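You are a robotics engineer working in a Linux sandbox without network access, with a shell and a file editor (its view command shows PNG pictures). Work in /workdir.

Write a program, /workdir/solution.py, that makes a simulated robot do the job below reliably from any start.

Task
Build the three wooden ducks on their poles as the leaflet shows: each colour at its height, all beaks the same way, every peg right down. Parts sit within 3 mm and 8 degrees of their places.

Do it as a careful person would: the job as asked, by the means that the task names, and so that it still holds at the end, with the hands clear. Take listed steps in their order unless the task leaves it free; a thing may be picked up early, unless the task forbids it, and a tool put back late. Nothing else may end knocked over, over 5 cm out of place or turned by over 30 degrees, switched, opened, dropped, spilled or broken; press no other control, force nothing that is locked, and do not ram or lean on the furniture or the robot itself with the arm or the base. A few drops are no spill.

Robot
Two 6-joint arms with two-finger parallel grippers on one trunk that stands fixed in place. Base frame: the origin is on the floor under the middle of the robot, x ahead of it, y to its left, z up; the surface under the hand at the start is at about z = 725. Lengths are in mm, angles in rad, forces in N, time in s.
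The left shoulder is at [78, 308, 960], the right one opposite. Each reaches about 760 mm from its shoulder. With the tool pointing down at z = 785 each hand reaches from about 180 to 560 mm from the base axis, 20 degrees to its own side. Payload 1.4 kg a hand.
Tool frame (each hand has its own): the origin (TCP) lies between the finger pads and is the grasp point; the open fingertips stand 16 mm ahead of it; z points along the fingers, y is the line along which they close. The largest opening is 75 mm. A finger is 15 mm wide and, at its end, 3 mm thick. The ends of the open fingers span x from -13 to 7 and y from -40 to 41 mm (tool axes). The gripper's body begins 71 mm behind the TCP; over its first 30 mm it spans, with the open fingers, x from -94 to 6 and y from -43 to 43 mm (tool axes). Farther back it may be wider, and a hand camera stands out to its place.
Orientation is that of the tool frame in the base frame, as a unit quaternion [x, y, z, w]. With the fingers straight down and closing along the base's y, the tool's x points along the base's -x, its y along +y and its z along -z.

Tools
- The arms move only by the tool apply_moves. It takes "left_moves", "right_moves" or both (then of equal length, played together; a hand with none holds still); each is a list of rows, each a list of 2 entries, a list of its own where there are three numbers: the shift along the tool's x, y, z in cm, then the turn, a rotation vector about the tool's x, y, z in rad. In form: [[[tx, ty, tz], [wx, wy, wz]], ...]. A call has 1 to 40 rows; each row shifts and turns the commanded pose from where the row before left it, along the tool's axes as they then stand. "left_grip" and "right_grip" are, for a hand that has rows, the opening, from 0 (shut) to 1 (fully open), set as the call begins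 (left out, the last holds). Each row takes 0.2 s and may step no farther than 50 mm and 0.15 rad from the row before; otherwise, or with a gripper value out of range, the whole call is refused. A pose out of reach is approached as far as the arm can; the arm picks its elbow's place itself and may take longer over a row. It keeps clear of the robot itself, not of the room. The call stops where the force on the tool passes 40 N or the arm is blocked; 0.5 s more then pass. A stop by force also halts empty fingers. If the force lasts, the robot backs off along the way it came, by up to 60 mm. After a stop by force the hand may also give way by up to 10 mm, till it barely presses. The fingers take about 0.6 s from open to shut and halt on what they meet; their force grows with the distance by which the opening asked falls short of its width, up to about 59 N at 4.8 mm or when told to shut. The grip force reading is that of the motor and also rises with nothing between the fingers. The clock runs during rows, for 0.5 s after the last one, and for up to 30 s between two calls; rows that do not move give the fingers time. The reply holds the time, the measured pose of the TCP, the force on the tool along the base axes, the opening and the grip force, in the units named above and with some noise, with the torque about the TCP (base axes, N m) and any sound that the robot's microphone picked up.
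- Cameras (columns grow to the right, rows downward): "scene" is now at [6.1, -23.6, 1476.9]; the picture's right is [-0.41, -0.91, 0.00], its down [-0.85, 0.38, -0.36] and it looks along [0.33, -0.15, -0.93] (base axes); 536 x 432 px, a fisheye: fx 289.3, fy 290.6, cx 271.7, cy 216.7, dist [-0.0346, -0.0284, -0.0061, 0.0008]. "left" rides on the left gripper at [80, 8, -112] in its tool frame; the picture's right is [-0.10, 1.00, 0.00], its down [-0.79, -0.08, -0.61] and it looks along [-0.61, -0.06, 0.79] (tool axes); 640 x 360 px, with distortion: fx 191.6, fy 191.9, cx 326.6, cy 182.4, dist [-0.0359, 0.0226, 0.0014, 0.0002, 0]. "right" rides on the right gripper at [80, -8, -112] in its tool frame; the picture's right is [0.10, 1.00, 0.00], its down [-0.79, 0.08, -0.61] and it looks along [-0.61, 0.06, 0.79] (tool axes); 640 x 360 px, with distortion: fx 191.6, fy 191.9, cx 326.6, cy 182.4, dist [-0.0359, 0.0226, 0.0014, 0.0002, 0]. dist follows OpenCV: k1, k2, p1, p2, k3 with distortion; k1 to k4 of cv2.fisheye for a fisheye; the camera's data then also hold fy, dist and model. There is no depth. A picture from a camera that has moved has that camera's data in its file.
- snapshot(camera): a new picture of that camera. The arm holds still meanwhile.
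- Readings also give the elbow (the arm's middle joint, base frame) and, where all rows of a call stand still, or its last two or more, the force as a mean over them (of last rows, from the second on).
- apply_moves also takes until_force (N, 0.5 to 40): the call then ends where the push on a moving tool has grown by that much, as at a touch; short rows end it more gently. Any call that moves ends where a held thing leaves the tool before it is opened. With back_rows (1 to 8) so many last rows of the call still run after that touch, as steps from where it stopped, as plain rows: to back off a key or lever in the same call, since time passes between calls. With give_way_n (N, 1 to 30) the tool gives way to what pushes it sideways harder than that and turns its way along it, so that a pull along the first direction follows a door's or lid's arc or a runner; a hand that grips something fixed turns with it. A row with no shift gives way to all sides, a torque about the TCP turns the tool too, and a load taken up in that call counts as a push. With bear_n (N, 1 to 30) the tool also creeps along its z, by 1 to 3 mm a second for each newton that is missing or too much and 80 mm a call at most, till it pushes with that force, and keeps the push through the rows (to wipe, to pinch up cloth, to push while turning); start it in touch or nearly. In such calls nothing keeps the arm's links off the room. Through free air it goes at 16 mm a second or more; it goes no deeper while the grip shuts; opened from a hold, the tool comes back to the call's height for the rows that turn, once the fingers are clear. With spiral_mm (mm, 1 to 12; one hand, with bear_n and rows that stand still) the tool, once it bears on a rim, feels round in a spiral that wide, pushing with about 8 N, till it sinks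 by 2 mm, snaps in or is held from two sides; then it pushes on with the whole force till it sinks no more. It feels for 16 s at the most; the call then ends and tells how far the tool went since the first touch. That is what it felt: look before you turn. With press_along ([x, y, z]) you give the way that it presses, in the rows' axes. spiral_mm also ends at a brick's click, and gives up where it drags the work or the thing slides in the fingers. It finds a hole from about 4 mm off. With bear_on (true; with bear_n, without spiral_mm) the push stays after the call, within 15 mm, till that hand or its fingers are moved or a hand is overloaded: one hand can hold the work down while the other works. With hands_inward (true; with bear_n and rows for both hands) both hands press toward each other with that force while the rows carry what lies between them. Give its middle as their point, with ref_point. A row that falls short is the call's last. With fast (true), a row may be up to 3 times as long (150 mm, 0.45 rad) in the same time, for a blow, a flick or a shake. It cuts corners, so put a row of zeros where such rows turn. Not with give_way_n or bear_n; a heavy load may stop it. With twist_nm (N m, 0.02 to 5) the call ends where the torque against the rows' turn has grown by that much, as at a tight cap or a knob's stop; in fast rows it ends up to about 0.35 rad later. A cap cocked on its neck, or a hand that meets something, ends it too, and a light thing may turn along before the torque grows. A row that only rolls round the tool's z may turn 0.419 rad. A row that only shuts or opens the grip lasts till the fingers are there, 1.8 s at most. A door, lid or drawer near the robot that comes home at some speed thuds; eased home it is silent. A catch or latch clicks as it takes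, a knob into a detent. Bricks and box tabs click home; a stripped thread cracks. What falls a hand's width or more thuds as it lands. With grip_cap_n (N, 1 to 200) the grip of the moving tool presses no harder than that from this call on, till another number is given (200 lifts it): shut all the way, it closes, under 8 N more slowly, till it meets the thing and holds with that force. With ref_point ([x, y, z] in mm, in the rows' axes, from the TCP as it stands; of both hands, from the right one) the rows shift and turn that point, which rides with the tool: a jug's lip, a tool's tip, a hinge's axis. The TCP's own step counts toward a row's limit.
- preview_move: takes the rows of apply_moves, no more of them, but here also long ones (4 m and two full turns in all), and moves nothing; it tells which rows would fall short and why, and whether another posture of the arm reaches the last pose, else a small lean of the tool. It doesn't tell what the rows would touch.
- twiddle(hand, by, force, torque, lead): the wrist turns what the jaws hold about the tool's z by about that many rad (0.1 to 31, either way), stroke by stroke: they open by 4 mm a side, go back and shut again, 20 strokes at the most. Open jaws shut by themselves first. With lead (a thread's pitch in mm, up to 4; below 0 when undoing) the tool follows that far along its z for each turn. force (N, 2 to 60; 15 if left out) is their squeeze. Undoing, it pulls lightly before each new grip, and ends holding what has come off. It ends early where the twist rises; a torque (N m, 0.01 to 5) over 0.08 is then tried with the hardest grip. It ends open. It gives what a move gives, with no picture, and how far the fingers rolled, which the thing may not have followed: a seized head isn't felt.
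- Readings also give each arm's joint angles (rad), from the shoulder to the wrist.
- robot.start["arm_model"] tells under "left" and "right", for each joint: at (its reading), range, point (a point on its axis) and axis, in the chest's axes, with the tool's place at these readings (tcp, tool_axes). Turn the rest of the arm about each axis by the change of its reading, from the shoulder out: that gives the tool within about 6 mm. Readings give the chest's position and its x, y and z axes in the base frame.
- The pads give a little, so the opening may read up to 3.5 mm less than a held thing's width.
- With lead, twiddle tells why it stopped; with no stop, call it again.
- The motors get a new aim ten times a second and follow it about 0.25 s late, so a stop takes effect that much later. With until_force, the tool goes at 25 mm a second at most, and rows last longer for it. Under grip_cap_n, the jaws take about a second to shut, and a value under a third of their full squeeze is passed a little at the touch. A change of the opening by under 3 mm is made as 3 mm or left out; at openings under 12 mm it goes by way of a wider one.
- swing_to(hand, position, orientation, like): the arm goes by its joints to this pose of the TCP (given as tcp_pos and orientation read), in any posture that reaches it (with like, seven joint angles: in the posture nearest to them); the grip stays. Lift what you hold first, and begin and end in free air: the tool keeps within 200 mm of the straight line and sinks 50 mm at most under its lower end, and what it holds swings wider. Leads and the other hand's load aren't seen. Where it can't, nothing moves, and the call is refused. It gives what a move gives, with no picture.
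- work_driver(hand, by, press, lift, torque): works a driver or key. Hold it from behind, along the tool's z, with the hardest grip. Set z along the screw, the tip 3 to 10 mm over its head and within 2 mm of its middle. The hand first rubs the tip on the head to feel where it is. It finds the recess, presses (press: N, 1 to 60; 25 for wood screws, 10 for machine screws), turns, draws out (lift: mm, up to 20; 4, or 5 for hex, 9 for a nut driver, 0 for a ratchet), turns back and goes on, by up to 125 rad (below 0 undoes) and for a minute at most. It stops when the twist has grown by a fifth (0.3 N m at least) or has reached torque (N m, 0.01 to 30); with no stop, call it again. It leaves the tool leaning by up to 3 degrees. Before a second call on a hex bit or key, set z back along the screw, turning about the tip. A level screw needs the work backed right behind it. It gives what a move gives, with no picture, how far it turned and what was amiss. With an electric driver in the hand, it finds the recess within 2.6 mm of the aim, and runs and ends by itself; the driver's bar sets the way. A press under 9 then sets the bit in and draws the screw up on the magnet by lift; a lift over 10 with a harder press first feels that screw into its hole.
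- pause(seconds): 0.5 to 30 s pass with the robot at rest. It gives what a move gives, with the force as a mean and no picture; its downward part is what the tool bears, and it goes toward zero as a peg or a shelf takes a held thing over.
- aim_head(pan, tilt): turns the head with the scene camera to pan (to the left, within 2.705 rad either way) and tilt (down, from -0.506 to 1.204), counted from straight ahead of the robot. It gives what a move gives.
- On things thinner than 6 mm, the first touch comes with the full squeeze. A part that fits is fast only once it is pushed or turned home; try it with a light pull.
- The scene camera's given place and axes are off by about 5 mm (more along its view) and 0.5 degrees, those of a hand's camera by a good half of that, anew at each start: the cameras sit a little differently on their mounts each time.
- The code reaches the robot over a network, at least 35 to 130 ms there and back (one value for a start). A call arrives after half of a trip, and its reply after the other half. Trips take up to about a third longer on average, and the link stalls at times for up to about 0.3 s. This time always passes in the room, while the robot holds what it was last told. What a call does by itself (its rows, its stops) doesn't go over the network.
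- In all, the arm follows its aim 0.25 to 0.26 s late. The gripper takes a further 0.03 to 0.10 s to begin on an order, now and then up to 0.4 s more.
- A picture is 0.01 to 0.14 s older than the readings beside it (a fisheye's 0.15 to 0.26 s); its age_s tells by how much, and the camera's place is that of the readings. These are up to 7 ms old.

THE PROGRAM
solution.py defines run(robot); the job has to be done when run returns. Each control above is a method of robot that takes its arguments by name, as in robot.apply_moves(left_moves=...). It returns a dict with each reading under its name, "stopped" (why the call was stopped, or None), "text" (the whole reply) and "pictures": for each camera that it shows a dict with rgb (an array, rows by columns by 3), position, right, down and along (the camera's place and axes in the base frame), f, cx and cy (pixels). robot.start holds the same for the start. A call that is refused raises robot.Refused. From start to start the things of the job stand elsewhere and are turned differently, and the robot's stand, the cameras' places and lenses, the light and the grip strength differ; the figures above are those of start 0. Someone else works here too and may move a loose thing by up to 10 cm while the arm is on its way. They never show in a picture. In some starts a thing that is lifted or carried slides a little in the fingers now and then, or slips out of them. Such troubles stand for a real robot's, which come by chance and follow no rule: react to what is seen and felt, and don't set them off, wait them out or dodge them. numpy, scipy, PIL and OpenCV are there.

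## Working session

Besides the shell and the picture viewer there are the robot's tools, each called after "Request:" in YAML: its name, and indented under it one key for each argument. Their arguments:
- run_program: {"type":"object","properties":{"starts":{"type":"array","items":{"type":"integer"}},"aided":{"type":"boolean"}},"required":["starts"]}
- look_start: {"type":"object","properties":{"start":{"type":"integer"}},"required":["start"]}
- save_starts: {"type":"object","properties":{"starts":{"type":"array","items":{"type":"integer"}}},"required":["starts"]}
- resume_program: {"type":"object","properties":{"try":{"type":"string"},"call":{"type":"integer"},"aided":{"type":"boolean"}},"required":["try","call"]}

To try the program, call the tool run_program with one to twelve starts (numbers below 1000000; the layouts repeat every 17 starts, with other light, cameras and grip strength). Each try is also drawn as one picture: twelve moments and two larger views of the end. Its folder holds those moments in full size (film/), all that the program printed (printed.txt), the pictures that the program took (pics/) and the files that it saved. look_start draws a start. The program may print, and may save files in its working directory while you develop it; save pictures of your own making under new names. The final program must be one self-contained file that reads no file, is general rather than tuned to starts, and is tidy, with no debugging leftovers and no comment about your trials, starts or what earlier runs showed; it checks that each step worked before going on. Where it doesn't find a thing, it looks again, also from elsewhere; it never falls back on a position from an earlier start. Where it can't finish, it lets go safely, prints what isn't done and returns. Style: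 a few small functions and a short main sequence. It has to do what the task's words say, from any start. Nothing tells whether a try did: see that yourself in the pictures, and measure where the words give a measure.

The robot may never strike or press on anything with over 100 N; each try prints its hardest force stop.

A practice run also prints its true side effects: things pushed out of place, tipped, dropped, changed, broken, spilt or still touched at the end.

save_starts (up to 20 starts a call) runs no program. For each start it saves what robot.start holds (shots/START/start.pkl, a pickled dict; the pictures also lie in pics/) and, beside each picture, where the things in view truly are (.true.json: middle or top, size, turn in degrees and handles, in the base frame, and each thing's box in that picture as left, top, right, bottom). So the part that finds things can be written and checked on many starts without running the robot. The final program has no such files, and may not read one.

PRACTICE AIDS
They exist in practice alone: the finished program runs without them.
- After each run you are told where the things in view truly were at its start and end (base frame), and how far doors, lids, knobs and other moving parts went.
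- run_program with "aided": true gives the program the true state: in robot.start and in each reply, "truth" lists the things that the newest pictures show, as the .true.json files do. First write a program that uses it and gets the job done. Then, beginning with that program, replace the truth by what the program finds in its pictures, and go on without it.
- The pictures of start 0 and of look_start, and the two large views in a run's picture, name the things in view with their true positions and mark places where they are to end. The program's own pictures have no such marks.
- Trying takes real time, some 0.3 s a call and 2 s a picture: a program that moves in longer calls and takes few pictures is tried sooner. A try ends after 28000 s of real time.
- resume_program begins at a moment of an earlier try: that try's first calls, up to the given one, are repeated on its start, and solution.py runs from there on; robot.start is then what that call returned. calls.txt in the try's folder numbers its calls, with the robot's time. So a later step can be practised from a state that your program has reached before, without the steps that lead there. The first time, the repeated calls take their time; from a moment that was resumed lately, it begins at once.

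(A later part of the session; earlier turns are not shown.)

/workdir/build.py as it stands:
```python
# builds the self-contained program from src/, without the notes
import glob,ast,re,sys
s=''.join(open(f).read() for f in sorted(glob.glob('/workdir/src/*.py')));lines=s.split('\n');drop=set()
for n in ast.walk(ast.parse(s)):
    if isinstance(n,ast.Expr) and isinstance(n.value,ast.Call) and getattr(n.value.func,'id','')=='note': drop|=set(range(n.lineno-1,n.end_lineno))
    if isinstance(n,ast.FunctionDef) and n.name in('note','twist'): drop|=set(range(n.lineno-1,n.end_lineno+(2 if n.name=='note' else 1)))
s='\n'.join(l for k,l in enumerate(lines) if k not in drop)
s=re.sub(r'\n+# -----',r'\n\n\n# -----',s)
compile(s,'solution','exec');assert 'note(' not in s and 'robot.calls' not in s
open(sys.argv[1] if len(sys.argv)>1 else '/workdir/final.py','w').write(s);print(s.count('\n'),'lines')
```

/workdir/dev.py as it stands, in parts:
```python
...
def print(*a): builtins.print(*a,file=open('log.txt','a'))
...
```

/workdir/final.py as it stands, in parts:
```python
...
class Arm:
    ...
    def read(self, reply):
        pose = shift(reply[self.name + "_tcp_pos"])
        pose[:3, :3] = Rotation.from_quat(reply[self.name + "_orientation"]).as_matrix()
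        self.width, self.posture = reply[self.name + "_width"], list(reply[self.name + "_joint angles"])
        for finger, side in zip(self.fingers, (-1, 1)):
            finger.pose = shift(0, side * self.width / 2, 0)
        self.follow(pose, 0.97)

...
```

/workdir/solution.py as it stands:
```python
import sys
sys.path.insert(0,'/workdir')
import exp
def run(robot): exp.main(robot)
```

```bash
cd /workdir && cat src/j_work.py
```

```text
# ---------------------------------------------------------------- handling the parts

TOUCH, PRESS = 7, 1.2
LEANING, PEG_PLAY = 1.0, 0.06
PATIENCE = 14


def squared_up(pose, kind, grip):
    """A part's pose in the tool's frame, once the closing fingers have turned it flat and pushed it to the middle."""
    closing, middle = kind.grips[grip][:3, 1], apply(kind.grips[grip] @ IN_GRIP, 0 * X)
    if kind.round and abs(closing[2]) < 0.5:
        closing, middle = unit(pose[1, :3] * (1, 1, 0)), middle * Z
    middle_now = apply(pose, middle)
    squaring = Rotation.align_vectors([Y], [pose[:3, :3] @ closing])[0].as_rotvec()
    return shift(middle_now * (1, 0, 1)) @ turn(squaring) @ shift(-middle_now) @ pose


def grip_target(part, skew, grip):
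    """Gives the tool's pose at a distance from a grip on a part, wherever the part is then believed to be.
    A round part is gripped the same way however it turns out to be rolled."""
    kind, planned = part.kind, shift(-part.middle()) @ part.where()
    relative = kind.skewed(np.eye(4)[None])[0, skew] @ kind.grips[grip]

    def target(distance):
        if not kind.round:
            return backed_off(part.where() @ relative, distance)
        swing = Rotation.align_vectors([part.where()[:3, 2]], [planned[:3, 2]])[0].as_rotvec()
        return backed_off(shift(part.middle()) @ turn(swing) @ planned @ relative, distance)

    return target


def good_enough(cost, level):
    """The longer a plan has been extended, the more awkward a way will do."""
    return cost < (2.5 + 1.5 * level if level < 2 else np.inf)


class Insertion:
    """A held part on its way into its seat on a base, watched by the cameras of both hands (eyes).

    roll and aside: how far from the seat it is aimed; give: the lead by which it presses with 1 N; drift: how far
    that moves it in free air; slant: the way by which it comes down, per mm of height."""

    def __init__(self, builder, arm, part, base, seat):
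        self.builder, self.arm, self.part, self.base, self.seat = builder, arm, part, base, seat
        self.peg, self.roll, self.aside, self.eyes = part.kind.peg, 0, 0 * X, [arm]
        self.give = self.drift = self.slant = self.run_up = None
        self.goal = self.place() @ inverse(part.pose)

    def place(self):
        """The seat, turned halfway from how its base stands to how the leaflet has it."""
        pose = self.base.where() @ self.seat
        return pose @ turn(step_between(pose, self.builder.stand.where() @ turn(Z, np.pi / 2))[3:] / 2)

    def target(self, gap):
        """The tool's pose at which the peg is a gap above the hole."""
        return shift(self.aside + (self.peg + gap) * Z) @ self.place() @ turn(Z, self.roll) @ inverse(self.part.pose)

    def offset(self):
        """From the place where the peg meets the hole to the part."""
        return (self.part.where() - self.base.where() @ self.seat)[:3, 3] - self.peg * Z

    def twist(self):
        return np.degrees(step_between(self.base.where() @ self.seat, self.part.where())[3:])

    def landing(self):
        """How far from where it should the peg would land."""
        return np.linalg.norm(self.offset() + self.offset()[2] * self.slant - self.aside)

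    def sunk(self, depth):
        return self.offset()[2] < -depth and np.linalg.norm(self.offset()[:2]) < 9

    def look(self):
        return self.builder.look(self.eyes, self.part, *self.builder.chain(self.base))

    def verify(self, scores):
        part, base = self.part, self.base
        if scores[part] < 0.4 or scores[base] < MISSED:
            base.misses, part.misses = DOUBTED * (scores[base] < MISSED), part.misses + 1
            raise Mishap(f"the {part.name} or its seat is not where it should be")
        if strays(self.goal, self.place() @ inverse(part.pose), 10, 0.17):
            raise Mishap(f"the {part.name} has slid in the fingers, or its seat has moved")

    def approach(self):
        """Brings the part over its seat, and the other camera to the side of it."""
        arm, peg = self.arm, self.peg
        arm.tried.append(self.goal)
        self.builder.reach(arm, self.target(LIFT - peg))
        tools = [self.target(3), self.target(-peg), self.target(45), backed_off(self.target(-peg), APPROACH)]
        self.eyes = self.builder.post_lookout(arm, self.place()[:3, 3], tools, self.base)
        self.verify(self.look())
        self.give, self.drift = arm.give(apply(self.part.where(), 0 * X))
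        self.slant, self.run_up = self.drift / -self.drift[2], self.give * 14 / self.drift[2]
        note("  drift", self.drift)
        arm.stroke(shift(-14 * self.slant) @ self.target(0), self.run_up)
        self.verify(self.look())

    def hover(self, attempt):
        """Brings the peg just over the hole, till the cameras see that it would land in it."""
        self.builder.settle(self.base)
        for k in range(8):
            self.arm.stroke(shift(-3.5 * self.slant) @ self.target(0), self.run_up, 0.6 if attempt + k < 2 else 0.35)
            if self.landing() < 0.7 + 0.1 * k and self.offset()[2] > 0.5:
                self.verify(self.look())
                if self.landing() < 0.8 + 0.1 * k:
                    break
        note("  hover", k, self.offset(), self.offset() + self.offset()[2] * self.slant, self.twist())

    def feel_for_hole(self):
        """Lands the peg lightly and stirs it till it sinks."""
        self.arm.lean_on(self.give * (PRESS + self.offset()[2] / -self.drift[2]))
        note("    lean", self.offset())
        for radius, wiggle in ((2, 0), (3, 0.03), (3, 0.06)):
            if not self.sunk(3.5):
                caught = wiggle > 0 and self.sunk(0.9) and self.base is self.builder.stand
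                self.arm.stir(self.target(0), self.give * PRESS * (1 + caught), radius / (1 + caught), 1 + caught,
                              wiggle + 0.02 * caught, self.place()[:3, 3])
                note("    stir", self.offset())

    def press_home(self):
        """Presses a peg that has sunk right down; tells how well the pictures then show each thing."""
        for depth in (3.5, 2.5, 2.5):
            if self.sunk(depth):
                self.arm.stir(self.target(-self.peg), self.give * PRESS, 1.5, 2)
                note("  pressed", self.offset())
                self.arm.stir(self.arm.where(), self.give * 0.2, 1)
            self.builder.shake(self.arm, self.base)
            scores = self.look()
            note("  seat", self.offset(), self.twist())
            if self.sunk(0.65 * self.peg) or not self.sunk(2.5):
                break
        return scores


class Builder(Bench):
    """Takes up the parts, lays them down and sets them."""

    def reach_round(self, arm, part, target, opening):
        """Brings the open fingers round a part, watching it on the way; target gives the tool's pose at a distance."""
        def look():
            if self.look([arm], part)[part] < MISSED:
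                part.misses = DOUBTED
                raise Mishap(f"the {part.name} is not where it was")
            if strays(goal, target(0), 6, 0.2):
                raise Mishap(f"the {part.name} has moved")

        goal = target(0)
        arm.tried.append(goal)
        self.reach(arm, target(APPROACH), opening)
        look()
        back = arm.run_up(target(0), (target(25) - target(0))[:3, 3])
        arm.stroke(target(22), back, 0.8, 0.01)
        look()
        for attempt in range(5):
            arm.stroke(target(0), back, 0.6, 0.01)
            look()
            miss = np.linalg.norm(step_between(target(0) @ IN_GRIP, arm.where() @ IN_GRIP)[:3])
            note("  grasp miss", step_between(target(0) @ IN_GRIP, arm.where() @ IN_GRIP) * (1, 1, 1, 57, 57, 57))
            if miss < 2.0 + attempt / 2 + 1.2 * (part.kind.round and abs(part.where()[2, 2]) > 0.9):
                return
            if miss > 12:
                break
        raise Mishap(f"the fingers did not get to the {part.name}")

    def close_on(self, arm, part, skew, grip):
        """Brings the fingers round a part and shuts them."""
        kind, width, target = part.kind, part.kind.widths[grip], grip_target(part, skew, grip)
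        least = width + PICK_MARGIN + SKEW_MARGIN * abs(kind.skews[skew])
        tools = np.array([target(0), target(25), target(APPROACH)])
        self.reach_round(arm, part, target, roomiest_opening(arm, tools, width, least, self.obstacles(part)))
        arm.grip(0, grip_cap_n=TOUCH)
        arm.grip(0, grip_cap_n=int(kind.squeezes[grip]))
        note("  width", arm.width, width)
        if not -4.5 < arm.width - width < 2.5:
            part.misses = DOUBTED
            arm.grip(width + PICK_MARGIN)
            raise Mishap(f"the fingers did not close on the {part.name}")

    def pick(self, arm, part, skew, grip):
        """Grips a part and lifts it."""
        kind = part.kind
        self.close_on(arm, part, skew, grip)
        self.belief.hang(part, arm)
        part.pose, part.seat, arm.hold = squared_up(part.pose, kind, grip), None, arm.width
        self.belief.loosen(part, np.array([0.6, 0.3, 0.6, 0.012, 0.03, 0.012]) * (1 + 6 * abs(kind.skews[skew])),
                           inverse(part.pose) @ IN_GRIP)
        self.belief.loosen(part, [0, 0, 0, 0, 0, 0.04 * kind.round])
        self.look([arm], part, least=0.65)
        arm.glide(shift(0, 0, LIFT) @ arm.where())

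    def put_down(self, arm, part, stop, rest):
        """Lays the held part down at a stop, from which it comes to lie in a resting pose."""
        def lowest(pose):
            return apply(pose, part.shape.corners)[:, 2].min()

        def look():
            self.look([arm], part)
            if strays(goal, stop @ inverse(part.pose), 6, 0.15):
                raise Mishap(f"the {part.name} has slid in the fingers")

        goal = stop @ inverse(part.pose)
        arm.tried.append(goal)
        self.reach(arm, shift(0, 0, LIFT) @ goal)
        look()
        arm.stroke(shift(0, 0, 12) @ stop @ inverse(part.pose), arm.run_up(goal, 20 * Z), 0.8)
        look()
        arm.glide(shift(0, 0, lowest(stop) - 4 - lowest(part.where())) @ arm.where(), 3)
        self.look([arm], part)
        note("  lowest", apply(part.where(), part.shape.corners)[:, 2].min())
        part.pose, part.parent = shift((part.where() - stop)[:3, 3] * (1, 1, 0)) @ rest, None
        self.belief.reset(part, [3, 3, 1, 0.03, 0.03, 0.05], shift(part.shape.centre))
        self.let_go(arm)
        part.misses = DOUBTED

    def lay_aside(self, arm, part):
        """Lays the held part down wherever there is room."""
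        kind, obstacles = part.kind, self.obstacles()
        rests = np.vstack([free_rests(kind, self.felt.where(), obstacles, self.rng) for _ in range(5)])
        for height in (2, 5, 9, 15, 25):
            stops = kind.lowered(kind.skewed(rests), FELT_Z + height)
            costs = tool_costs(arm, stops @ inverse(part.pose), arm.width + 3, obstacles) + abs(kind.skews)
            if np.isfinite(costs.min()):
                best = np.unravel_index(costs.argmin(), costs.shape)
                return self.put_down(arm, part, stops[best], rests[best[0]])
        raise NoWay(f"there is no place to lay the {part.name} down")

    def let_go(self, arm):
        arm.grip(arm.width + RELEASE_MARGIN)
        arm.glide(backed_off(arm.where(), APPROACH))

    def post_lookout(self, arm, point, tools, base):
        """Brings the other arm's camera where it sees a point, clear of an arm that works at these tool poses."""
        other = self.other(arm)
        middles, radii = robot_balls(arm, arm.joints_for(np.array(tools))[0], self.carried(arm, arm.width + RELEASE_MARGIN))
        obstacles = self.obstacles(balls=(middles.reshape(-1, 3), np.tile(radii + ARM_MARGIN, len(tools))))
        screens = self.obstacles(base, balls=(middles[0], radii))
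        eye = (tools[0] @ arm.camera.pose)[:3, 3]
        for joints in itertools.islice(lookouts(other, point, eye, obstacles, screens, self.rng), 4):
            with contextlib.suppress(NoWay):
                self.follow_route(other, joints, 75)
                note("  lookout", other.camera.where()[:3, 3] - point, "own", eye - point)
                return [other, arm]
        note("  NO LOOKOUT")
        return [arm]

    def insert(self, arm, part, base, seat):
        """Sets the held part into its seat on a base; where the peg misses, it tries a little aside or turned."""
        job = Insertion(self, arm, part, base, seat)
        job.approach()
        for attempt, roll in enumerate((0, 0, 0, 0.15, -0.15, 0)):
            job.roll, job.aside = roll, self.rng.normal(0, 0.25 * max(attempt - 1, 0), 3) * (1, 1, 0)
            job.hover(attempt)
            job.feel_for_hole()
            scores = job.press_home()
            if job.sunk(job.peg * (0.4 if min(scores[part], scores[base]) > SEEN else 0.6)):
                return self.leave(arm, part, base, seat, job.eyes)
            arm.lean_on(1.6 * job.run_up)
            job.verify(scores)
        self.belief.loosen(part, [1, 1, 1, 0.01, 0.01, 0.05])
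        self.belief.loosen(self.stand, [1, 1, 0, 0, 0, 0.01])
        raise Mishap(f"the {part.name} does not go in")

    def leave(self, arm, part, base, seat, eyes):
        """Lets a part go in its seat and sees that it stays there, right down."""
        self.belief.hang(part, base)
        part.seat = seat
        self.settle(part)
        self.belief.loosen(part, [0, 0, 2, 0, 0, 0.03])
        self.let_go(arm)
        score = self.look(eyes, part)[part]
        note("  after %.2f" % score, step_between(seat, part.pose) * (1, 1, 1, 57, 57, 57))
        if score > SEEN and not strays(seat, part.pose, *SEATED):
            return self.settle(part)
        self.unseat(part)

    def shake(self, arm, base):
        """Allows for what a push does to the grip, the joints under it and the stand."""
        self.allow_slip(arm)
        for part in self.chain(base):
            self.belief.loosen(part, [0.15, 0.15, 0.1, 0.022, 0.022, 0.02])
        self.belief.loosen(self.stand, [0.4, 0.4, 0, 0, 0, 0.004])

    def take_up(self, plan, parts):
        """Picks the one of these parts that is the easiest to bring to the plan's seat; failing that, in any grip
        and with less room."""
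        for level, slack in enumerate((0, 0, 0, 0, 0, 3, 6)):
            picks = [(plan.best_pick(part.where(), self.obstacles(part, slack=slack)), part) for part in parts]
            (cost, *how), part = min(picks, key=lambda row: row[0][0])
            if good_enough(cost, level):
                arm, skew, grip = how
                note("PICK", part.name, arm.name, "cost %.1f level %d skew %.2f" % (cost, level, part.kind.skews[skew]),
                     "at", part.kind.grips[grip][:3, 3], "z", (part.where() @ part.kind.grips[grip])[:3, 2], "call", self.robot.calls)
                self.pick(arm, part, skew, grip)
                return part
            if level < 3:
                plan.extend(free_rests(plan.kind, self.felt.where(), plan.obstacles, self.rng))
            else:
                plan.held = {arm: np.minimum(costs, 10) for arm, costs in plan.held.items()}
        for part in parts:
            part.misses = DOUBTED
        raise NoWay(f"the {parts[0].name} cannot be brought to its place")

    def bring(self, name, base, seat):
        """Takes a part of this name one stage on: to its seat, or to a place where it can be gripped better."""
        parts, held = self.loose(name), [part for arm in self.arms for part in self.on(arm)]
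        if held and (held[0] not in parts or held[0].misses >= DOUBTED):
            return self.lay_aside(held[0].parent, held[0])
        if not parts:
            raise Mishap(f"no {name} was found")
        plan = Plan(self.arms, parts[0].kind, base.where() @ seat, self.obstacles(*parts[:len(parts) == 1], under=base))
        part = held[0] if held else self.take_up(plan, parts)
        arm, plan.obstacles = part.parent, self.obstacles(under=base)
        for level in range(4):
            costs = plan.stop_costs(arm, inverse(part.pose)[None], arm.width + 1)[:, 0]
            if good_enough(costs.min() - 2, level):
                break
            plan.extend(free_rests(plan.kind, self.felt.where(), plan.obstacles, self.rng))
        else:
            return self.lay_aside(arm, part)
        best = costs.argmin()
        note("TO", best, "cost %.1f" % costs[best], plan.stops[best][:3, 3], "z", (plan.stops[best] @ inverse(part.pose))[:3, 2], "call", self.robot.calls)
        if plan.rests[best] is not None:
            return self.put_down(arm, part, plan.stops[best], plan.rests[best])
        self.belief.spin(part, inverse(part.kind.twins[best]))
        self.insert(arm, part, base, seat)

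    def recover(self):
        """After a mishap: notes what has left the fingers, and lifts the hands clear."""
        reply, halted = self.robot.pause(seconds=0.5), any(arm.halted for arm in self.arms)
        for arm in sorted(self.arms, key=lambda arm: -arm.halted):
            arm.read(reply)
            if halted:
                arm.regain()
            for part in self.on(arm):
                if arm.width < arm.hold - 5:
                    self.lose(part)
                    arm.grip(40)
            if self.felt.pose is not None and min(self.obstacles().gaps(*robot_balls(arm, arm.joints, self.carried(arm)))) < 10:
                arm.glide(shift(0, 0, 30) @ arm.where() if self.on(arm) else backed_off(arm.where(), 30))
        for part in self.parts:
            if part.seat is not None:
                self.settle(part)

    def crooked(self):
        """The set heads that are off their places, as on a duck that leans."""
        return [p for p in self.parts if p.name == "head" and p.seat is not None and strays(self.place_of(p), p.where(), *PLACED)]

    def straighten(self, head):
        """Takes a duck that leans forward by its head and tips it back through the play of its pole. That shifts
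        the peg to the back of its hole, where it keeps the duck upright."""
        obstacles = self.obstacles(head, under=head.parent)
        cost, arm, skew, grip = Plan(self.arms, head.kind, head.where(), obstacles).best_pick(head.where(), obstacles)
        if not np.isfinite(cost):
            raise NoWay("a duck that leans is out of reach")
        note("STRAIGHTEN", arm.name, "cost %.1f" % cost, "at", head.kind.grips[grip][:3, 3], "call", self.robot.calls)
        self.close_on(arm, head, skew, grip)
        foot, give = self.place_of(self.chain(head)[-1]), arm.give(head.middle())[0]
        upright = self.place_of(head) @ inverse(head.where()) @ arm.where()
        for tilt in (PEG_PLAY, PEG_PLAY / 8):
            arm.stir(foot @ turn(Y, -tilt) @ inverse(foot) @ upright, give * 0.3, 1)
            note("  rocked", (arm.where() - upright)[:3, 3])
        self.settle(head)
        self.let_go(arm)

    def inspect(self):
        """Looks each duck over and sees to one that is not as it should be; tells whether all are."""
        for head in [part for part in self.parts if part.name == "head"]:
            duck = self.chain(head)
            for part in duck:
                self.belief.loosen(part, [0.1, 0.1, 0.2, 0.015, 0.015, 0.02])
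            self.survey(np.array([part.middle() for part in duck]), *duck)
            note("  inspect", step_between(self.place_of(head), head.where()) * (1, 1, 1, 57, 57, 57))
            leans = step_between(self.place_of(head), head.where())[0] > LEANING
            if head.mended < 4 and (leans or head in self.crooked()):
                head.mended += 1
                (self.straighten if leans else self.unseat)(head)
                return False
        self.check(self.parts)
        return not self.open_seats()

    def clear_view(self):
        """Takes the arms out of the head camera's sight."""
        for arm in self.arms:
            arm.swing(arm.joints)
            arm.play([arm.parking])
        return True

    def work(self):
        """Does the next piece of the work; tells whether all is done and has been seen so."""
        if self.felt.pose is None:
            self.find_stand()
        self.find_parts()
        self.count_in()
        if self.open_seats():
            self.bring(*self.open_seats()[0])
            return False
        return self.inspect()

    def withdraw(self):
        """Lays down what is still held and takes the hands away."""
        for arm in self.arms:
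            for part in self.on(arm):
                self.lay_aside(arm, part)
            self.park(arm)
        return True

    def persist(self, step):
        """Repeats a step, through mishaps, till it is done or no more parts get set."""
        most, idle, troubled = 0, 0, False
        while idle < PATIENCE:
            try:
                if troubled:
                    self.recover()
                troubled = False
                if step():
                    return
            except (Mishap, self.robot.Refused) as mishap:
                print(f"Trying again: {mishap}")
                note("MISHAP", mishap, "call", self.robot.calls)
                troubled = True
            count = sum(part.seat is not None for part in self.parts)
            most, idle = max(most, count), 0 if count > most else idle + 1 + 2 * bool(self.lost())
            for arm in self.arms * (idle == 0):
                arm.tried = []


def run(robot):
    builder = Builder(robot)
    for step in (builder.clear_view, builder.work, builder.withdraw):
        builder.persist(step)
    for name, _, _ in builder.open_seats():
        print(f"Not done: the {name} and what goes on it")
    for head in builder.crooked():
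        print(f"Not done: the duck with the {head.parent.parent.name} stands crooked")
```

```bash
cd /workdir && sed -n 574,586p runs/051_start112/calls.txt | cut -c1-330; echo; sed -n 554,568p runs/051_start114/calls.txt | cut -c1-330; echo; grep -a -n -B12 -A6 "MISHAP the right arm fell short call 559" runs/051_start114/log.txt | cut -c1-220; grep -a -n -B8 -A6 "MISHAP the left arm fell short" runs/051_start112/log.txt | cut -c1-220; df -h /workdir | tail -1
```

```text
574 1266.8 s snapshot
575 1266.9 s snapshot
576 1272.5 s apply_moves
577 1272.5 s snapshot
578 1272.6 s snapshot
579 1277.5 s pause
580 1279.2 s apply_moves
581 1280.3 s pause
582 1281.0 s apply_moves
583 1281.8 s swing_to
584 1282.6 s swing_to
585 1293.1 s apply_moves
586 1298.2 s apply_moves

554 1350.5 s snapshot
555 1376.4 s apply_moves
556 1383.5 s apply_moves
557 1383.7 s snapshot
558 1385.3 s pause
559 1386.1 s apply_moves
560 1387.2 s pause
561 1388.2 s apply_moves
562 1389.0 s swing_to
563 1389.8 s apply_moves
564 1390.9 s pause
565 1391.8 s apply_moves
566 1392.6 s swing_to
567 1394.4 s apply_moves
568 1395.2 s swing_to

367-  hover 3 [0.91 1.89 4.77] [0.19 0.45 0.  ] [-0.26 -0.15  0.87]
368-    lean [-1.49 -1.62 -5.88]
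369-  pressed [-0.36  0.09 -9.7 ]
370-    shot 241 lr [-0.2  0.  -0.7] [-0.2  0.3 -0.7] felt 0.97 stand 0.99 middle p 0.98 blue bod 0.82 head 0.82 neck 0.90 t 0.6
371-  seat [-1.65  2.22 -8.51] [-1.56 -1.3   1.89]
372-    shot 243 lr [-0.1  0.  -0.4] [ 0.3  0.3 -1. ] felt 0.91 stand 0.98 head 0.88 t 0.5
373-  after 0.88 [ 0.07 -0.05  0.78 -0.04 -0.03  2.07]
374-PICK head right cost 5.2 level 2 skew 0.00 at [ 9.1  -8.5  13.13] z [ 0.56  0.33 -0.76] call 554
375-      again head 0.20 -> 0.33 21 -> 33
376-    shot 245 r [-0.8  0.6 -1.4] felt 0.98 stand 0.75 head 0.20 t 0.5
377-MISHAP the head is not where it was call 557
378-TEXT 559 right hand out of reach, approached as far as the arm can: row 1 (row 1: the arm would meet the robot's body; short by 5.0 mm and 0.0 rad)
379:MISHAP the right arm fell short call 559
380-TEXT 563 right hand out of reach, approached as far as the arm can: row 1 (row 1: the arm would meet the robot's body; short by 4.0 mm and 0.0 rad)
381-MISHAP the right arm fell short call 563
382-      again head 0.13 -> 0.16 13 -> 12
383-    shot 246 l [0.4 0.1 0.7] felt 1.00 stand 0.86 head 0.13 t 1.2
384-      again head 0.08 -> 0.13 10 -> 13
385-    shot 247 l [ 0.2 -0.7  0.2] felt 1.00 stand 0.82 head 0.08 t 0.5
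414-    shot 243 rl [ 0.8 -1.9 -0.7] [-1.3 -1.6 -0.7] felt 0.86 stand 0.93 short po 0.89 red body 0.74 head 0.60 neck 0.77 t 1.9
415-  drift [-3.56  1.32 -7.35]
416-      again stand 0.65 -> 0.73 66 -> 80
417-      again head 0.45 -> 0.60 65 -> 89
418-      again neck 0.47 -> 0.68 77 -> 133
419-      again red body 0.62 -> 0.60 186 -> 176
420-    shot 245 rl [0.  0.2 0.2] [-1.1  2.4 -1.2] felt 0.71 stand 0.64 short po 0.76 red body 0.62 head 0.60 neck 0.47 t 3.8
421-MISHAP the head has slid in the fingers, or its seat has moved call 578
422:MISHAP the left arm fell short call 580
423-TO 6 cost 2.6 [524.7  187.06 743.71] z [-0.03 -0.52 -0.85] call 584
424-    shot 247 l [-0.3 -0.6 -0.2] felt 1.00 stand 0.92 head 0.75 t 0.3
425-      again stand 0.66 -> 0.95 35 -> 52
426-    shot 248 l [ 0.5  3.2 -0.3] felt 1.00 stand 0.95 head 0.80 t 0.5
427-    shot 249 l [-0.3 -0.3  0.1] felt 1.00 stand 0.93 head 0.83 t 0.3
428-  lowest 736.9084893044375
/dev/vda        252G   27G   55G  33% /
```

```bash
cd /workdir && cat src/i_bench.py
```

```text
# ---------------------------------------------------------------- the robot at its bench

DUCKS = (("red", "short pole", STAND_HOLES[2]),
         ("blue", "middle pole", STAND_HOLES[0]),
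         ("yellow", "long pole", STAND_HOLES[1]))
GROUND = box(np.arange(-195, 126, 30), np.arange(-450, 451, 30), [10])
IN_GRIP = shift(0, 0, FINGERTIP - 6)
ROLLS = np.radians((np.arange(0, 90, 3) + 45) % 90 - 45)
ARM_MARGIN = 8.0
SEEN, MISSED, DOUBTED = 0.55, 0.25, 2
SEATED, PLACED = (2.8, 0.15), (3.2, 0.135)


def note(*words):
    pass


def strays(planned, pose, distance, angle):
    step = step_between(planned, pose)
    return np.linalg.norm(step[:3]) > distance or np.linalg.norm(step[3:]) > angle


class Part(Thing):
    """A part of the kit; it has a seat once it is set. While it is lost it has no pose, but a ghost in its last place."""

    def __init__(self, sort, tint):
        super().__init__(f"{tint} body" if sort == "body" else sort, KINDS[sort].shape)
        self.kind, self.tints = KINDS[sort], (tint, "orange" if sort == "head" else tint)
        self.seat, self.ghost, self.rolls, self.mended = None, None, 0, 0

    def depth_bias(self, camera):
        return 0.04 if self.parent and self.parent is camera.parent else 0.008


class Bench:
    """The robot's two arms and all that it knows about the things before it."""

    def __init__(self, robot):
        self.robot, self.belief, self.rng = robot, Belief(), np.random.default_rng(0)
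        self.arms = [Arm(robot, self.belief, "left", 1), Arm(robot, self.belief, "right", -1)]
        self.felt, self.stand, self.views = Thing("felt", FELT), Thing("stand", STAND), []
        self.racks = [Thing("rack", RACK, shift(place), self.felt) for place in RACKS_ON_BOARD]
        self.bounds = [Thing("trunk and sides", ROOM, np.eye(4)),
                       Thing("leaflet and side benches", SURROUNDS, np.eye(4), self.felt)]
        self.clutter = Thing("clutter", CLUTTER, np.eye(4), self.felt)
        self.parts = ([Part(pole, "wood") for _, pole, _ in DUCKS[::-1]] + [Part("body", tint) for tint, _, _ in DUCKS]
                      + [Part("head", "white") for _ in DUCKS] + [Part("neck", "wood") for _ in DUCKS])

    def things(self):
        """What stands on the board or near it, as far as its place is known."""
        return [self.stand] + self.racks + [part for part in self.parts if part.pose is not None]

    def lost(self):
        return [part for part in self.parts if part.pose is None]

    def ghosts(self):
        return [part.ghost for part in self.lost() if part.ghost]

    def falls(self):
        """Where the lost parts were last known to be."""
        return np.array([ghost.middle() for ghost in self.ghosts()]).reshape(-1, 3)

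    def on(self, parent):
        """The parts that an arm holds, or that are set on a thing."""
        return [part for part in self.parts if part.parent is parent]

    def chain(self, thing):
        """A set part and the parts under it."""
        return [] if thing is self.stand else [thing] + self.chain(thing.parent)

    def place_of(self, thing):
        """The pose that the leaflet gives a set part."""
        return thing.where() if thing is self.stand else self.place_of(thing.parent) @ thing.seat

    def loose(self, name):
        return [part for part in self.parts if part.name == name and part.pose is not None and part.seat is None]

    def obstacles(self, *without, balls=None, wary=False, under=None, slack=0):
        """What a hand has to keep clear of; it may come near the top of a rod under the part that it sets."""
        things = [t for t in self.things() if t not in without and t.parent not in self.arms]
        if under in self.parts and under.kind.round:
            things[things.index(under)] = Thing("rod", under.shape, shift(-28 * Z) @ under.where())
        return Obstacles(self.felt.where(), things + self.bounds + self.ghosts() + [self.clutter] * wary, balls, slack)

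    def hands(self):
        return [thing for arm in self.arms for thing in arm.fingers + [arm.palm]]

    def other(self, arm):
        return self.arms[arm is self.arms[0]]

    def carried(self, arm, opening=0):
        """Balls, in the tool's frame, that cover a hand and what it holds."""
        return np.vstack([hand_balls(arm.side, max(arm.width, opening))] + [shape_balls(p.shape, p.pose) for p in self.on(arm)])

    def travel(self, arm, joints, opening=None):
        """Takes an arm to a posture by a clear way, and the other arm out of the way first."""
        self.park(self.other(arm))
        self.follow_route(arm, joints, opening)

    def park(self, arm):
        """Takes an arm out of the way, after the other one if that bars its way."""
        if abs(arm.joints - arm.parking).max() > 0.2:
            try:
                self.follow_route(arm, arm.parking)
            except NoWay:
                for mover in (self.other(arm), arm):
                    self.follow_route(mover, mover.parking)

    def follow_route(self, arm, joints, opening=None):
        other = self.other(arm)
        middles, radii = robot_balls(other, other.joints, self.carried(other))
        obstacles = self.obstacles(balls=(middles, radii + ARM_MARGIN), wary=len(self.lost()) > 8)
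        route = find_route(arm, joints, self.carried(arm, opening or 0), obstacles, self.rng)
        arm.play([q for q in route for _ in range(2)], opening)
        arm.sag, arm.sway = np.zeros(6), None
        self.allow_slip(arm)

    def reach(self, arm, pose, opening=None):
        self.travel(arm, arm.joints_for(pose)[0], opening)

    def allow_slip(self, arm, share=1.0):
        for part in self.on(arm):
            self.belief.loosen(part, share * np.array([0.4, 0.05, 0.4, 0.002, 0.02, 0.002]), inverse(part.pose) @ IN_GRIP)

    def fit(self, extra, coarse=False):
        """Fits what is known to the newest pictures; tells how well, and how much of each thing, they then show."""
        fixed, solids = [self.felt, self.stand] + self.racks, self.things() + self.hands()
        links = [self.belief.seen_from(view.camera, self.felt)[1][3:] for view in self.views]
        if coarse or max(np.diag(link @ self.belief.cov @ link.T).max() for link in links) > 0.006 ** 2:
            self.belief.absorb(self.views, fixed, solids, by_felt=True)
        outlines = self.belief.absorb(self.views, [self.felt] + self.things() + list(extra), solids)
        return ({thing: agreement(seen) for thing, seen in outlines.items()},
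                {thing: sum(outline.shown()[1].sum() for outline in seen) for thing, seen in outlines.items()})

    def second_guess(self, thing, before):
        """Goes back to an earlier state and allows for a greater error in a thing that fits badly."""
        if thing is self.felt:
            self.belief.restore(before)
            for view in self.views:
                self.belief.loosen(view.camera.parent, np.r_[[0.008] * 6, [0] * 6, [3] * 3, [0.004] * 3])
        elif thing is self.stand or thing.seat is not None:
            self.belief.restore(before)
            self.belief.loosen(thing, [4, 4, 0, 0, 0, 0.03] if thing is self.stand else [0.5, 0.5, 3, 0.06, 0.06, 0.05])
        else:
            held = thing.parent in self.arms
            pivot = thing.parent.where() @ IN_GRIP @ turn(X, np.pi / 2) if held else shift(thing.middle())
            rolling = thing.kind.round and abs(pivot[:3, 2] @ thing.where()[:3, 2]) > 0.9
            angles = np.zeros(1) if rolling else degrees(-50, 51, 2)
            pose = best_nearby(self.views, thing.shape, thing.where() @ thing.kind.flips[:1 if held else 2], pivot, angles)
            moved = thing.pose @ inverse(thing.where()) @ pose
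            self.belief.restore(before)
            thing.pose = moved
            self.belief.loosen(thing, [1, 1, 0.5, 0.02, 0.02, 0.03], inverse(pose) @ pivot)

    def unroll(self, part, views):
        """Turns a rod about its axis till its square pegs fit these pictures and the last ones."""
        blockers = [(t.shape, t.where(), t.blur) for t in self.things() if t is not part]
        part.rolls = 0.75 * part.rolls + np.sum([[peg_fit(view, part.shape, pose, view.hands + blockers) for view in views]
                                                 for pose in part.where() @ turn(Z, ROLLS)], 1)
        best = part.rolls.argmax()
        if abs(ROLLS[best]) > 0.1 and part.rolls[best] > 1.1 * part.rolls[0] + 0.05:
            note("      roll", part.name, "%.0f" % np.degrees(ROLLS[best]), "%.2f -> %.2f" % (part.rolls[0], part.rolls[best]))
            self.belief.spin(part, turn(Z, ROLLS[best]))
            self.belief.loosen(part, [0.2, 0.2, 0, 0, 0, 0.04])
            part.rolls = np.roll(part.rolls, -best)

    def look(self, arms, *watched, extra=(), least=0.4):
        """Takes a picture with each of these arms, learns from them and tells how well they show each thing.
        A watched thing that fits badly is sought nearby, where it has to show at least so well."""
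        self.views = [arm.photograph() for arm in arms]
        self.belief.loosen(self.stand, [0.1, 0.1, 0, 0, 0, 0.0007])
        before = self.belief.copy()
        scores, amounts = self.fit(extra)
        for thing in (self.felt, self.stand, *watched):
            if scores[thing] < 0.68:
                kept = self.belief.copy()
                self.second_guess(thing, before)
                start, (again, more) = self.belief.copy(), self.fit(extra, thing in (self.felt, self.stand))
                note("      again", thing.name, "%.2f -> %.2f" % (scores[thing], again[thing]), "%d -> %d" % (amounts[thing], more[thing]))
                if (again[thing] > max(scores[thing] + 0.1, least) and more[thing] > 1.15 * amounts[thing]
                        and np.nansum([again[t] - scores[t] for t in scores]) > 0):
                    before, scores, amounts = start, again, more
                else:
                    self.belief.restore(kept)
        for view in self.views:
            view.pose, view.hands = view.camera.where(), [(t.shape, t.where(), t.blur) for t in self.hands()]
        for part in self.parts:
            if part in watched and part.kind.round and part.seat is None and scores[part] > 0.4:
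                self.unroll(part, self.views)
        for thing in self.things():
            near = min(np.linalg.norm(thing.middle() - view.pose[:3, 3]) for view in self.views) < 350
            thing.misses = 0 if scores[thing] > SEEN else thing.misses + (near and scores[thing] < MISSED)
        for part in self.parts:
            if part.seat is not None and scores[part] > SEEN:
                for base in self.chain(part):
                    base.misses = 0
        return scores

    def survey(self, points, *watched):
        """Looks down on points of the room, from a new side each time; gives the pictures."""
        views, seen, count = [], np.zeros(len(points)), 2 + len(points) // 30
        left = round(count * np.mean(points[:, 1] > 0))
        for arm in self.arms[:1] * left + self.arms[1:] * (count - left):
            needs = np.exp(-seen) * (1 + 3 * ramp(arm.side * points[:, 1], -50, 50))
            postures = overlooks(arm, points, needs, [v.pose[:3, 3] for v in views], self.obstacles(wary=True), self.rng)
            for joints in itertools.islice(postures, 4):
                with contextlib.suppress(NoWay):
                    self.travel(arm, joints, None if self.on(arm) else 75)
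                    self.look([arm], *watched, extra=[] if self.on(arm) else arm.fingers)
                    views += self.views
                    blockers = [(t.shape, t.where(), 0) for t in self.things() if t not in watched]
                    seen += clarity(views[-1].pose, points) * views[-1].clear(points, blockers)
                    break
        return views

    def find_stand(self):
        """Finds the stand with the head's camera, and the felt too if it is not known yet."""
        for pan, tilt in ((0, 1.1), (0.25, 1.0), (-0.25, 1.0), (0, 0.85)):
            self.robot.aim_head(pan=pan, tilt=tilt)
            self.robot.pause(seconds=0.5)
            view, belief = View(self.robot.snapshot(camera="scene")["pictures"]["scene"]), Belief()
            view.camera, felt = Thing("camera", None, view.pose), Thing("felt", FELT, find_block(view, FELT_Z, FELT))
            stand = Thing("stand", STAND, None if felt.pose is None else find_block(view, FELT_Z + 15, STAND, felt.pose))
            if stand.pose is not None:
                belief.reset(felt, [8, 8, 0, 0, 0, 0.03])
                belief.reset(stand, [8, 8, 0, 0, 0, 0.05])
                belief.absorb([view], [felt, stand], [stand], by_felt=True)
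                if self.felt.pose is None:
                    self.felt.pose = felt.pose
                    self.belief.reset(self.felt, [1, 1, 0, 0, 0, 0.003])
                self.stand.pose, self.stand.misses = self.felt.pose @ inverse(felt.pose) @ stand.pose, 0
                self.belief.reset(self.stand, [4, 4, 0, 0, 0, 0.02])
                return
        raise Mishap("the board with the stand was not found")

    def seek(self, views, least):
        """Seeks the lost parts in pictures; gives the spots where one may lie that shows less clearly than least."""
        backs = [Thing("back", BACK, part.where()) for part in self.parts if "body" in part.name and part.seat is not None]
        places, found, spots = resting_places(self.felt.where(), [self.stand] + self.racks + backs, self.falls()), [], []
        for name, alike in itertools.groupby(self.lost(), lambda part: part.name):
            alike = list(alike)
            finder = Finder(views, self.felt.where(), self.things(), alike[0])
            holes = [rack.where() @ shift(0, y, RACK_HEIGHT) for rack in self.racks for y in RACK_HOLES if "pole" in name]
            holes += [base.where() @ seat for wanted, base, seat in self.open_seats() if wanted == name and self.ghosts()]
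            fits = [finder.refine(pose) for pose in holes]
            if sum(score > 0.72 for score, _ in fits) < len(alike):
                fits += [finder.refine(pose) for pose in itertools.islice(finder.guesses(places), 9 * len(alike) + 3)]
            fits += [finder.refine(finder.flipped(pose)) for score, pose in fits if score > 0.5 and not finder.kind.round]
            found += [(score, pose, alike, finder) for score, pose in fits if score > 0.3]
        for score, pose, alike, finder in sorted(found, key=lambda row: -row[0]):
            if alike and finder.fits_in(pose, self.things()):
                if score > least:
                    part = alike.pop()
                    part.pose, part.misses, part.rolls = pose, DOUBTED * (score < SEEN), 0
                    self.belief.reset(part, [1, 1, 0.7, 0.02, 0.02, 0.04], shift(part.shape.centre))
                    if part.kind.round:
                        self.unroll(part, finder.sights(part.middle()[None])[0])
                    note("  found", part.name, "%.2f" % score, part.middle(), "%.2f" % part.pose[2, 2])
                else:
                    spots.append(apply(pose, alike[0].shape.centre))
        return np.array(spots[:3 * len(self.lost())]).reshape(-1, 3)

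    def lose(self, part):
        """Forgets where a part is, and all that is set on it."""
        for above in self.on(part):
            self.lose(above)
        note("  LOST", part.name)
        drop = (FELT_Z - part.middle()[2]) * (part.parent in self.arms)
        part.ghost = Thing("ghost", part.shape, shift(0, 0, drop) @ part.where())
        part.pose = part.parent = part.seat = None

    def check(self, things):
        """Looks at things again, and gives up those that are not where they should be."""
        for thing in things:
            thing.misses = DOUBTED
        for thing in things:
            for _ in range(2):
                if thing.misses >= DOUBTED and thing.pose is not None:
                    self.survey(thing.middle()[None], thing)
                if thing is self.stand and thing.misses >= DOUBTED:
                    for arm in self.arms:
                        self.park(arm)
                    self.find_stand()
                    self.survey(thing.middle()[None])
                    break
                if thing.misses > DOUBTED + 1:
                    break
            if thing.misses >= DOUBTED and thing.pose is not None and thing is not self.stand:
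                self.lose(thing)

    def settle(self, thing):
        """Left alone, the parts stand upright on their shoulders; only their turn in the holes stays."""
        for part in self.chain(thing):
            part.pose = part.seat @ turn(Z, np.clip(heading(inverse(part.seat) @ part.pose), -0.07, 0.07))
            self.belief.reset(part, [0.2, 0.2, 0.2, 0.003, 0.003, 0.02])

    def count_in(self):
        """Counts as set each loose part that is seen right down in its seat."""
        for name, base, seat in self.open_seats():
            for part in self.loose(name):
                for twin in part.kind.twins:
                    if not (part.parent in self.arms or strays(base.where() @ seat, part.where() @ twin, *SEATED)
                            or strays(self.place_of(base) @ seat, part.where() @ twin, *PLACED)):
                        self.belief.hang(part, base)
                        part.pose, part.seat = part.pose @ twin, seat
                        self.settle(part)
                        return self.count_in()

    def unseat(self, part):
        self.belief.hang(part, self.felt)
        self.belief.loosen(part, [0.5, 0.5, 3, 0.02, 0.02, 0.03])
        part.seat, part.misses = None, DOUBTED

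    def find_parts(self):
        """Makes sure of the things in doubt and seeks the lost parts: near where they were, then all over the bench."""
        ground, views, points = apply(self.felt.where(), GROUND), [], None
        for least in (0.58, 0.45, 0.58, 0.45, 0.42):
            self.check([t for t in self.things() if t.misses >= DOUBTED and t not in self.racks and t.parent not in self.arms])
            self.count_in()
            if self.lost():
                if points is None:
                    points = np.vstack([ground[(cdist(ground[:, :2], self.falls()[:, :2]) < 130).any(1)], self.falls()])
                views += self.survey(points if len(points) else ground)
                spots = self.seek(views, least)
                points = spots if least > 0.5 else ground

    def open_seats(self):
        """The seats that are free, in the leaflet's order: the name of the part, its base and the seat on that."""
        seats = []
        for tint, pole, y in DUCKS:
            base, seat = self.stand, shift(0, y, STAND_HEIGHT) @ turn(Z, np.pi / 2)
            for level, name in enumerate((pole, f"{tint} body", "neck", "head")):
                if not (above := [part for part in self.on(base) if part.name == name]):
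                    seats.append((level, name, base, seat))
                    break
                base, seat = above[0], above[0].kind.socket
        return [row[1:] for row in sorted(seats, key=lambda row: row[0])]
```

```bash
cd /workdir && python3 build.py final.py && python3 - <<'E'
import ast,re,collections
s=open('final.py').read();t=ast.parse(s)
names=collections.Counter()
for n in ast.walk(t):
    if isinstance(n,ast.Name) and isinstance(n.ctx,ast.Load): names[n.id]+=1
    if isinstance(n,ast.Attribute) and isinstance(n.ctx,ast.Load): names[n.attr]+=1
for n in ast.walk(t):
    if isinstance(n,(ast.FunctionDef,ast.ClassDef)) and not names[n.name] and not n.name.startswith('__'): print('unused def',n.name)
    if isinstance(n,ast.Name) and isinstance(n.ctx,ast.Store) and not names[n.id] and n.id!='_': print('unused name',n.id,n.lineno)
    if isinstance(n,ast.Attribute) and isinstance(n.ctx,ast.Store) and not names[n.attr]: print('unused attr',n.attr,n.lineno)
    if isinstance(n,(ast.Import,ast.ImportFrom)):
        for a in n.names:
            if not names[(a.asname or a.name).split('.')[0]]: print('unused import',a.name)
for f in ast.walk(t):
    if isinstance(f,ast.FunctionDef):
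        ld={n.id for n in ast.walk(f) if isinstance(n,ast.Name) and isinstance(n.ctx,ast.Load)}
        for n in ast.walk(f):
            if isinstance(n,ast.Name) and isinstance(n.ctx,ast.Store) and n.id not in ld and n.id!='_': print('local unused',f.name,n.id,n.lineno)
        for a in f.args.args:
            if a.arg not in ld and a.arg!='self': print('arg unused',f.name,a.arg)
print(max(len(l) for l in s.split('\n')), sum(len(l)>130 for l in s.split('\n')))
print(sorted([(f.end_lineno-f.lineno+1,f.name) for f in ast.walk(t) if isinstance(f,ast.FunctionDef)])[-8:])
print([l for l in s.split('\n') if '#' in l])
print([l for l in s.split('\n') if 'print(' in l or 'open(' in l or 'truth' in l])
E
sed -n 1,60p final.py
```

```text
1987 lines
unused def run
arg unused depth_bias camera
130 0
[(22, 'bring'), (22, 'put_down'), (23, 'tool_costs'), (25, 'reach_round'), (25, 'seek'), (30, 'absorb'), (30, 'look'), (31, 'find_route')]
['# ---------------------------------------------------------------- rigid motions', "# ---------------------------------------------------------------- the arms' kinematics", '# ---------------------------------------------------------------- shapes', '# ---------------------------------------------------------------- the kit and the gripper', '# ---------------------------------------------------------------- pictures', '# ---------------------------------------------------------------- what is known about the room', '# ---------------------------------------------------------------- the arms', '# ---------------------------------------------------------------- keeping clear', '# ---------------------------------------------------------------- how parts are gripped and passed on', '# ----------------------------------------------------------------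 finding things in pictures', '# ---------------------------------------------------------------- the robot at its bench', '# ---------------------------------------------------------------- handling the parts']
['                print(f"Trying again: {mishap}")', '        print(f"Not done: the {name} and what goes on it")', '        print(f"Not done: the duck with the {head.parent.parent.name} stands crooked")']
"""Builds three wooden ducks on their poles: first the poles, then the bodies, the necks and the heads.

The head's camera finds the board and the stand, and the hands' cameras find the parts by their colours and outlines.
A Kalman filter fits the known shapes to every picture, and so also learns by how much the arms' readings are off.
Each part is picked up, laid down and gripped anew where its seat can't be reached otherwise, and eased into its
hole while the other hand's camera watches from the side. Every step is checked in the pictures; a part that has been
moved or has slipped is sought again. At the end each duck is looked over. Lengths are in mm and angles in rad.
"""
import contextlib
import copy
import functools
import itertools

import cv2
import numpy as np
from scipy.linalg import block_diag
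from scipy.spatial import ConvexHull
from scipy.spatial.distance import cdist
from scipy.spatial.transform import Rotation


# ---------------------------------------------------------------- rigid motions

X, Y, Z = np.eye(3)


def unit(v):
    return v / (np.linalg.norm(v, axis=-1, keepdims=True) + 1e-12)


def shift(x, y=None, z=None):
    """The pose that shifts by a vector (or by many vectors)."""
    p = np.asarray(x if y is None else (x, y, z), float)
    pose = np.tile(np.eye(4), p.shape[:-1] + (1, 1))
    pose[..., :3, 3] = p
    return pose


def turn(axis, angle=1.0):
    """The pose that turns about an axis by an angle (or by many angles)."""
    vector = np.asarray(angle, float)[..., None] * np.asarray(axis, float)
    pose = np.tile(np.eye(4), vector.shape[:-1] + (1, 1))
    pose[..., :3, :3] = Rotation.from_rotvec(vector.reshape(-1, 3)).as_matrix().reshape(vector.shape + (3,))
    return pose


def inverse(pose):
    return np.linalg.inv(pose)


def apply(pose, points):
    return np.asarray(points, float) @ np.swapaxes(pose[..., :3, :3], -1, -2) + (
        pose[:3, 3] if pose.ndim == 2 else pose[..., None, :3, 3])


def step_pose(step):
    """The pose of a small step: three shifts, then a rotation vector."""
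    return shift(step[:3]) @ turn(step[3:])
```

View /workdir/runs/051_start112/film.png

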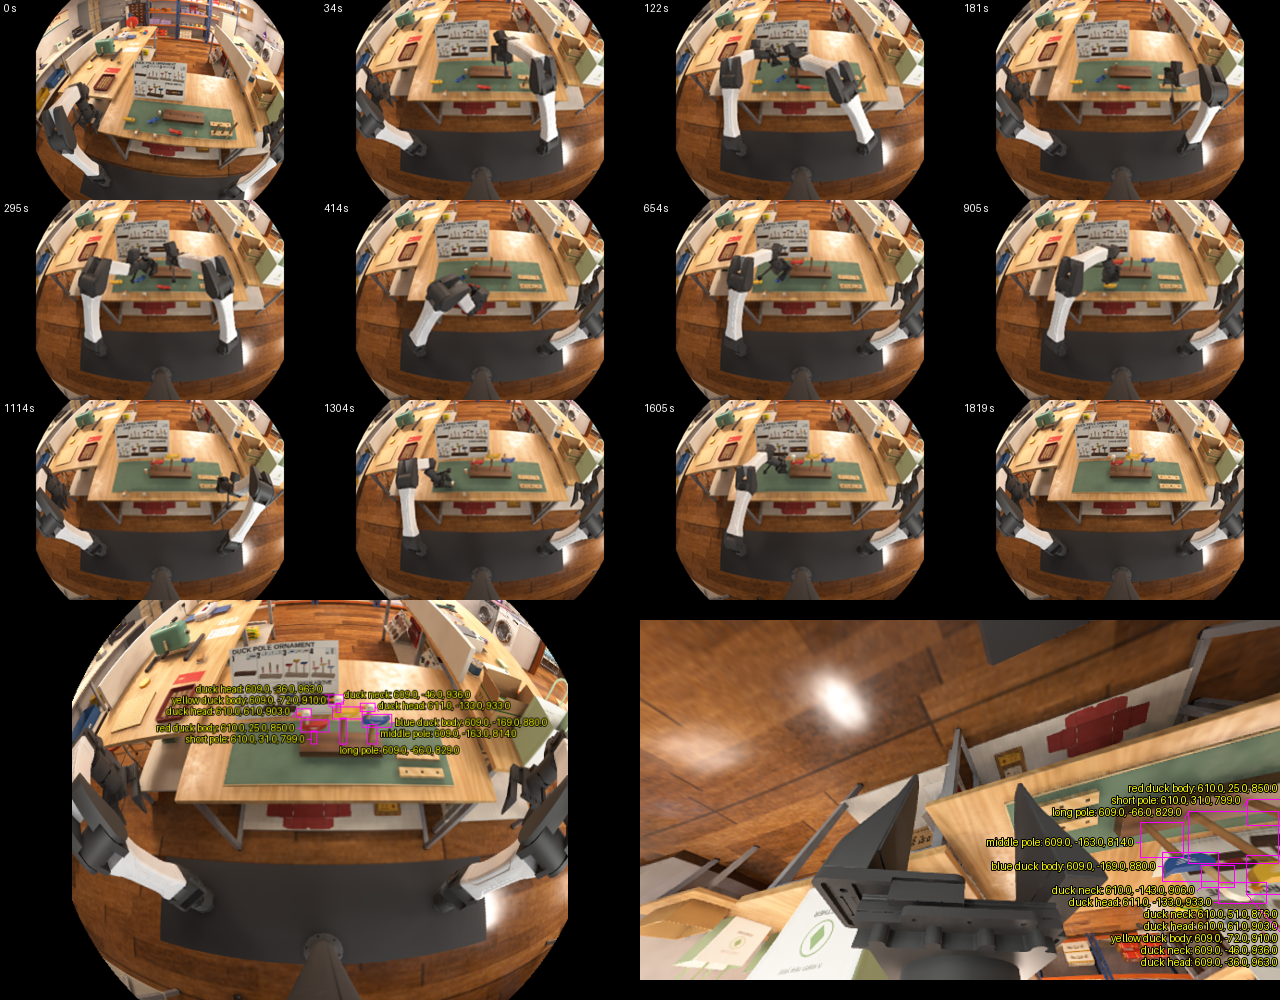

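```bash
cd /workdir && python3 build.py solution.py && cp solution.py bak/solution_v2.py && rm -rf bak/src11 && cp -r src bak/src11 && md5sum solution.py
```

```text
1987 lines
4563fd91a01ebd2a5ef801b4fc01ff75  solution.py
```

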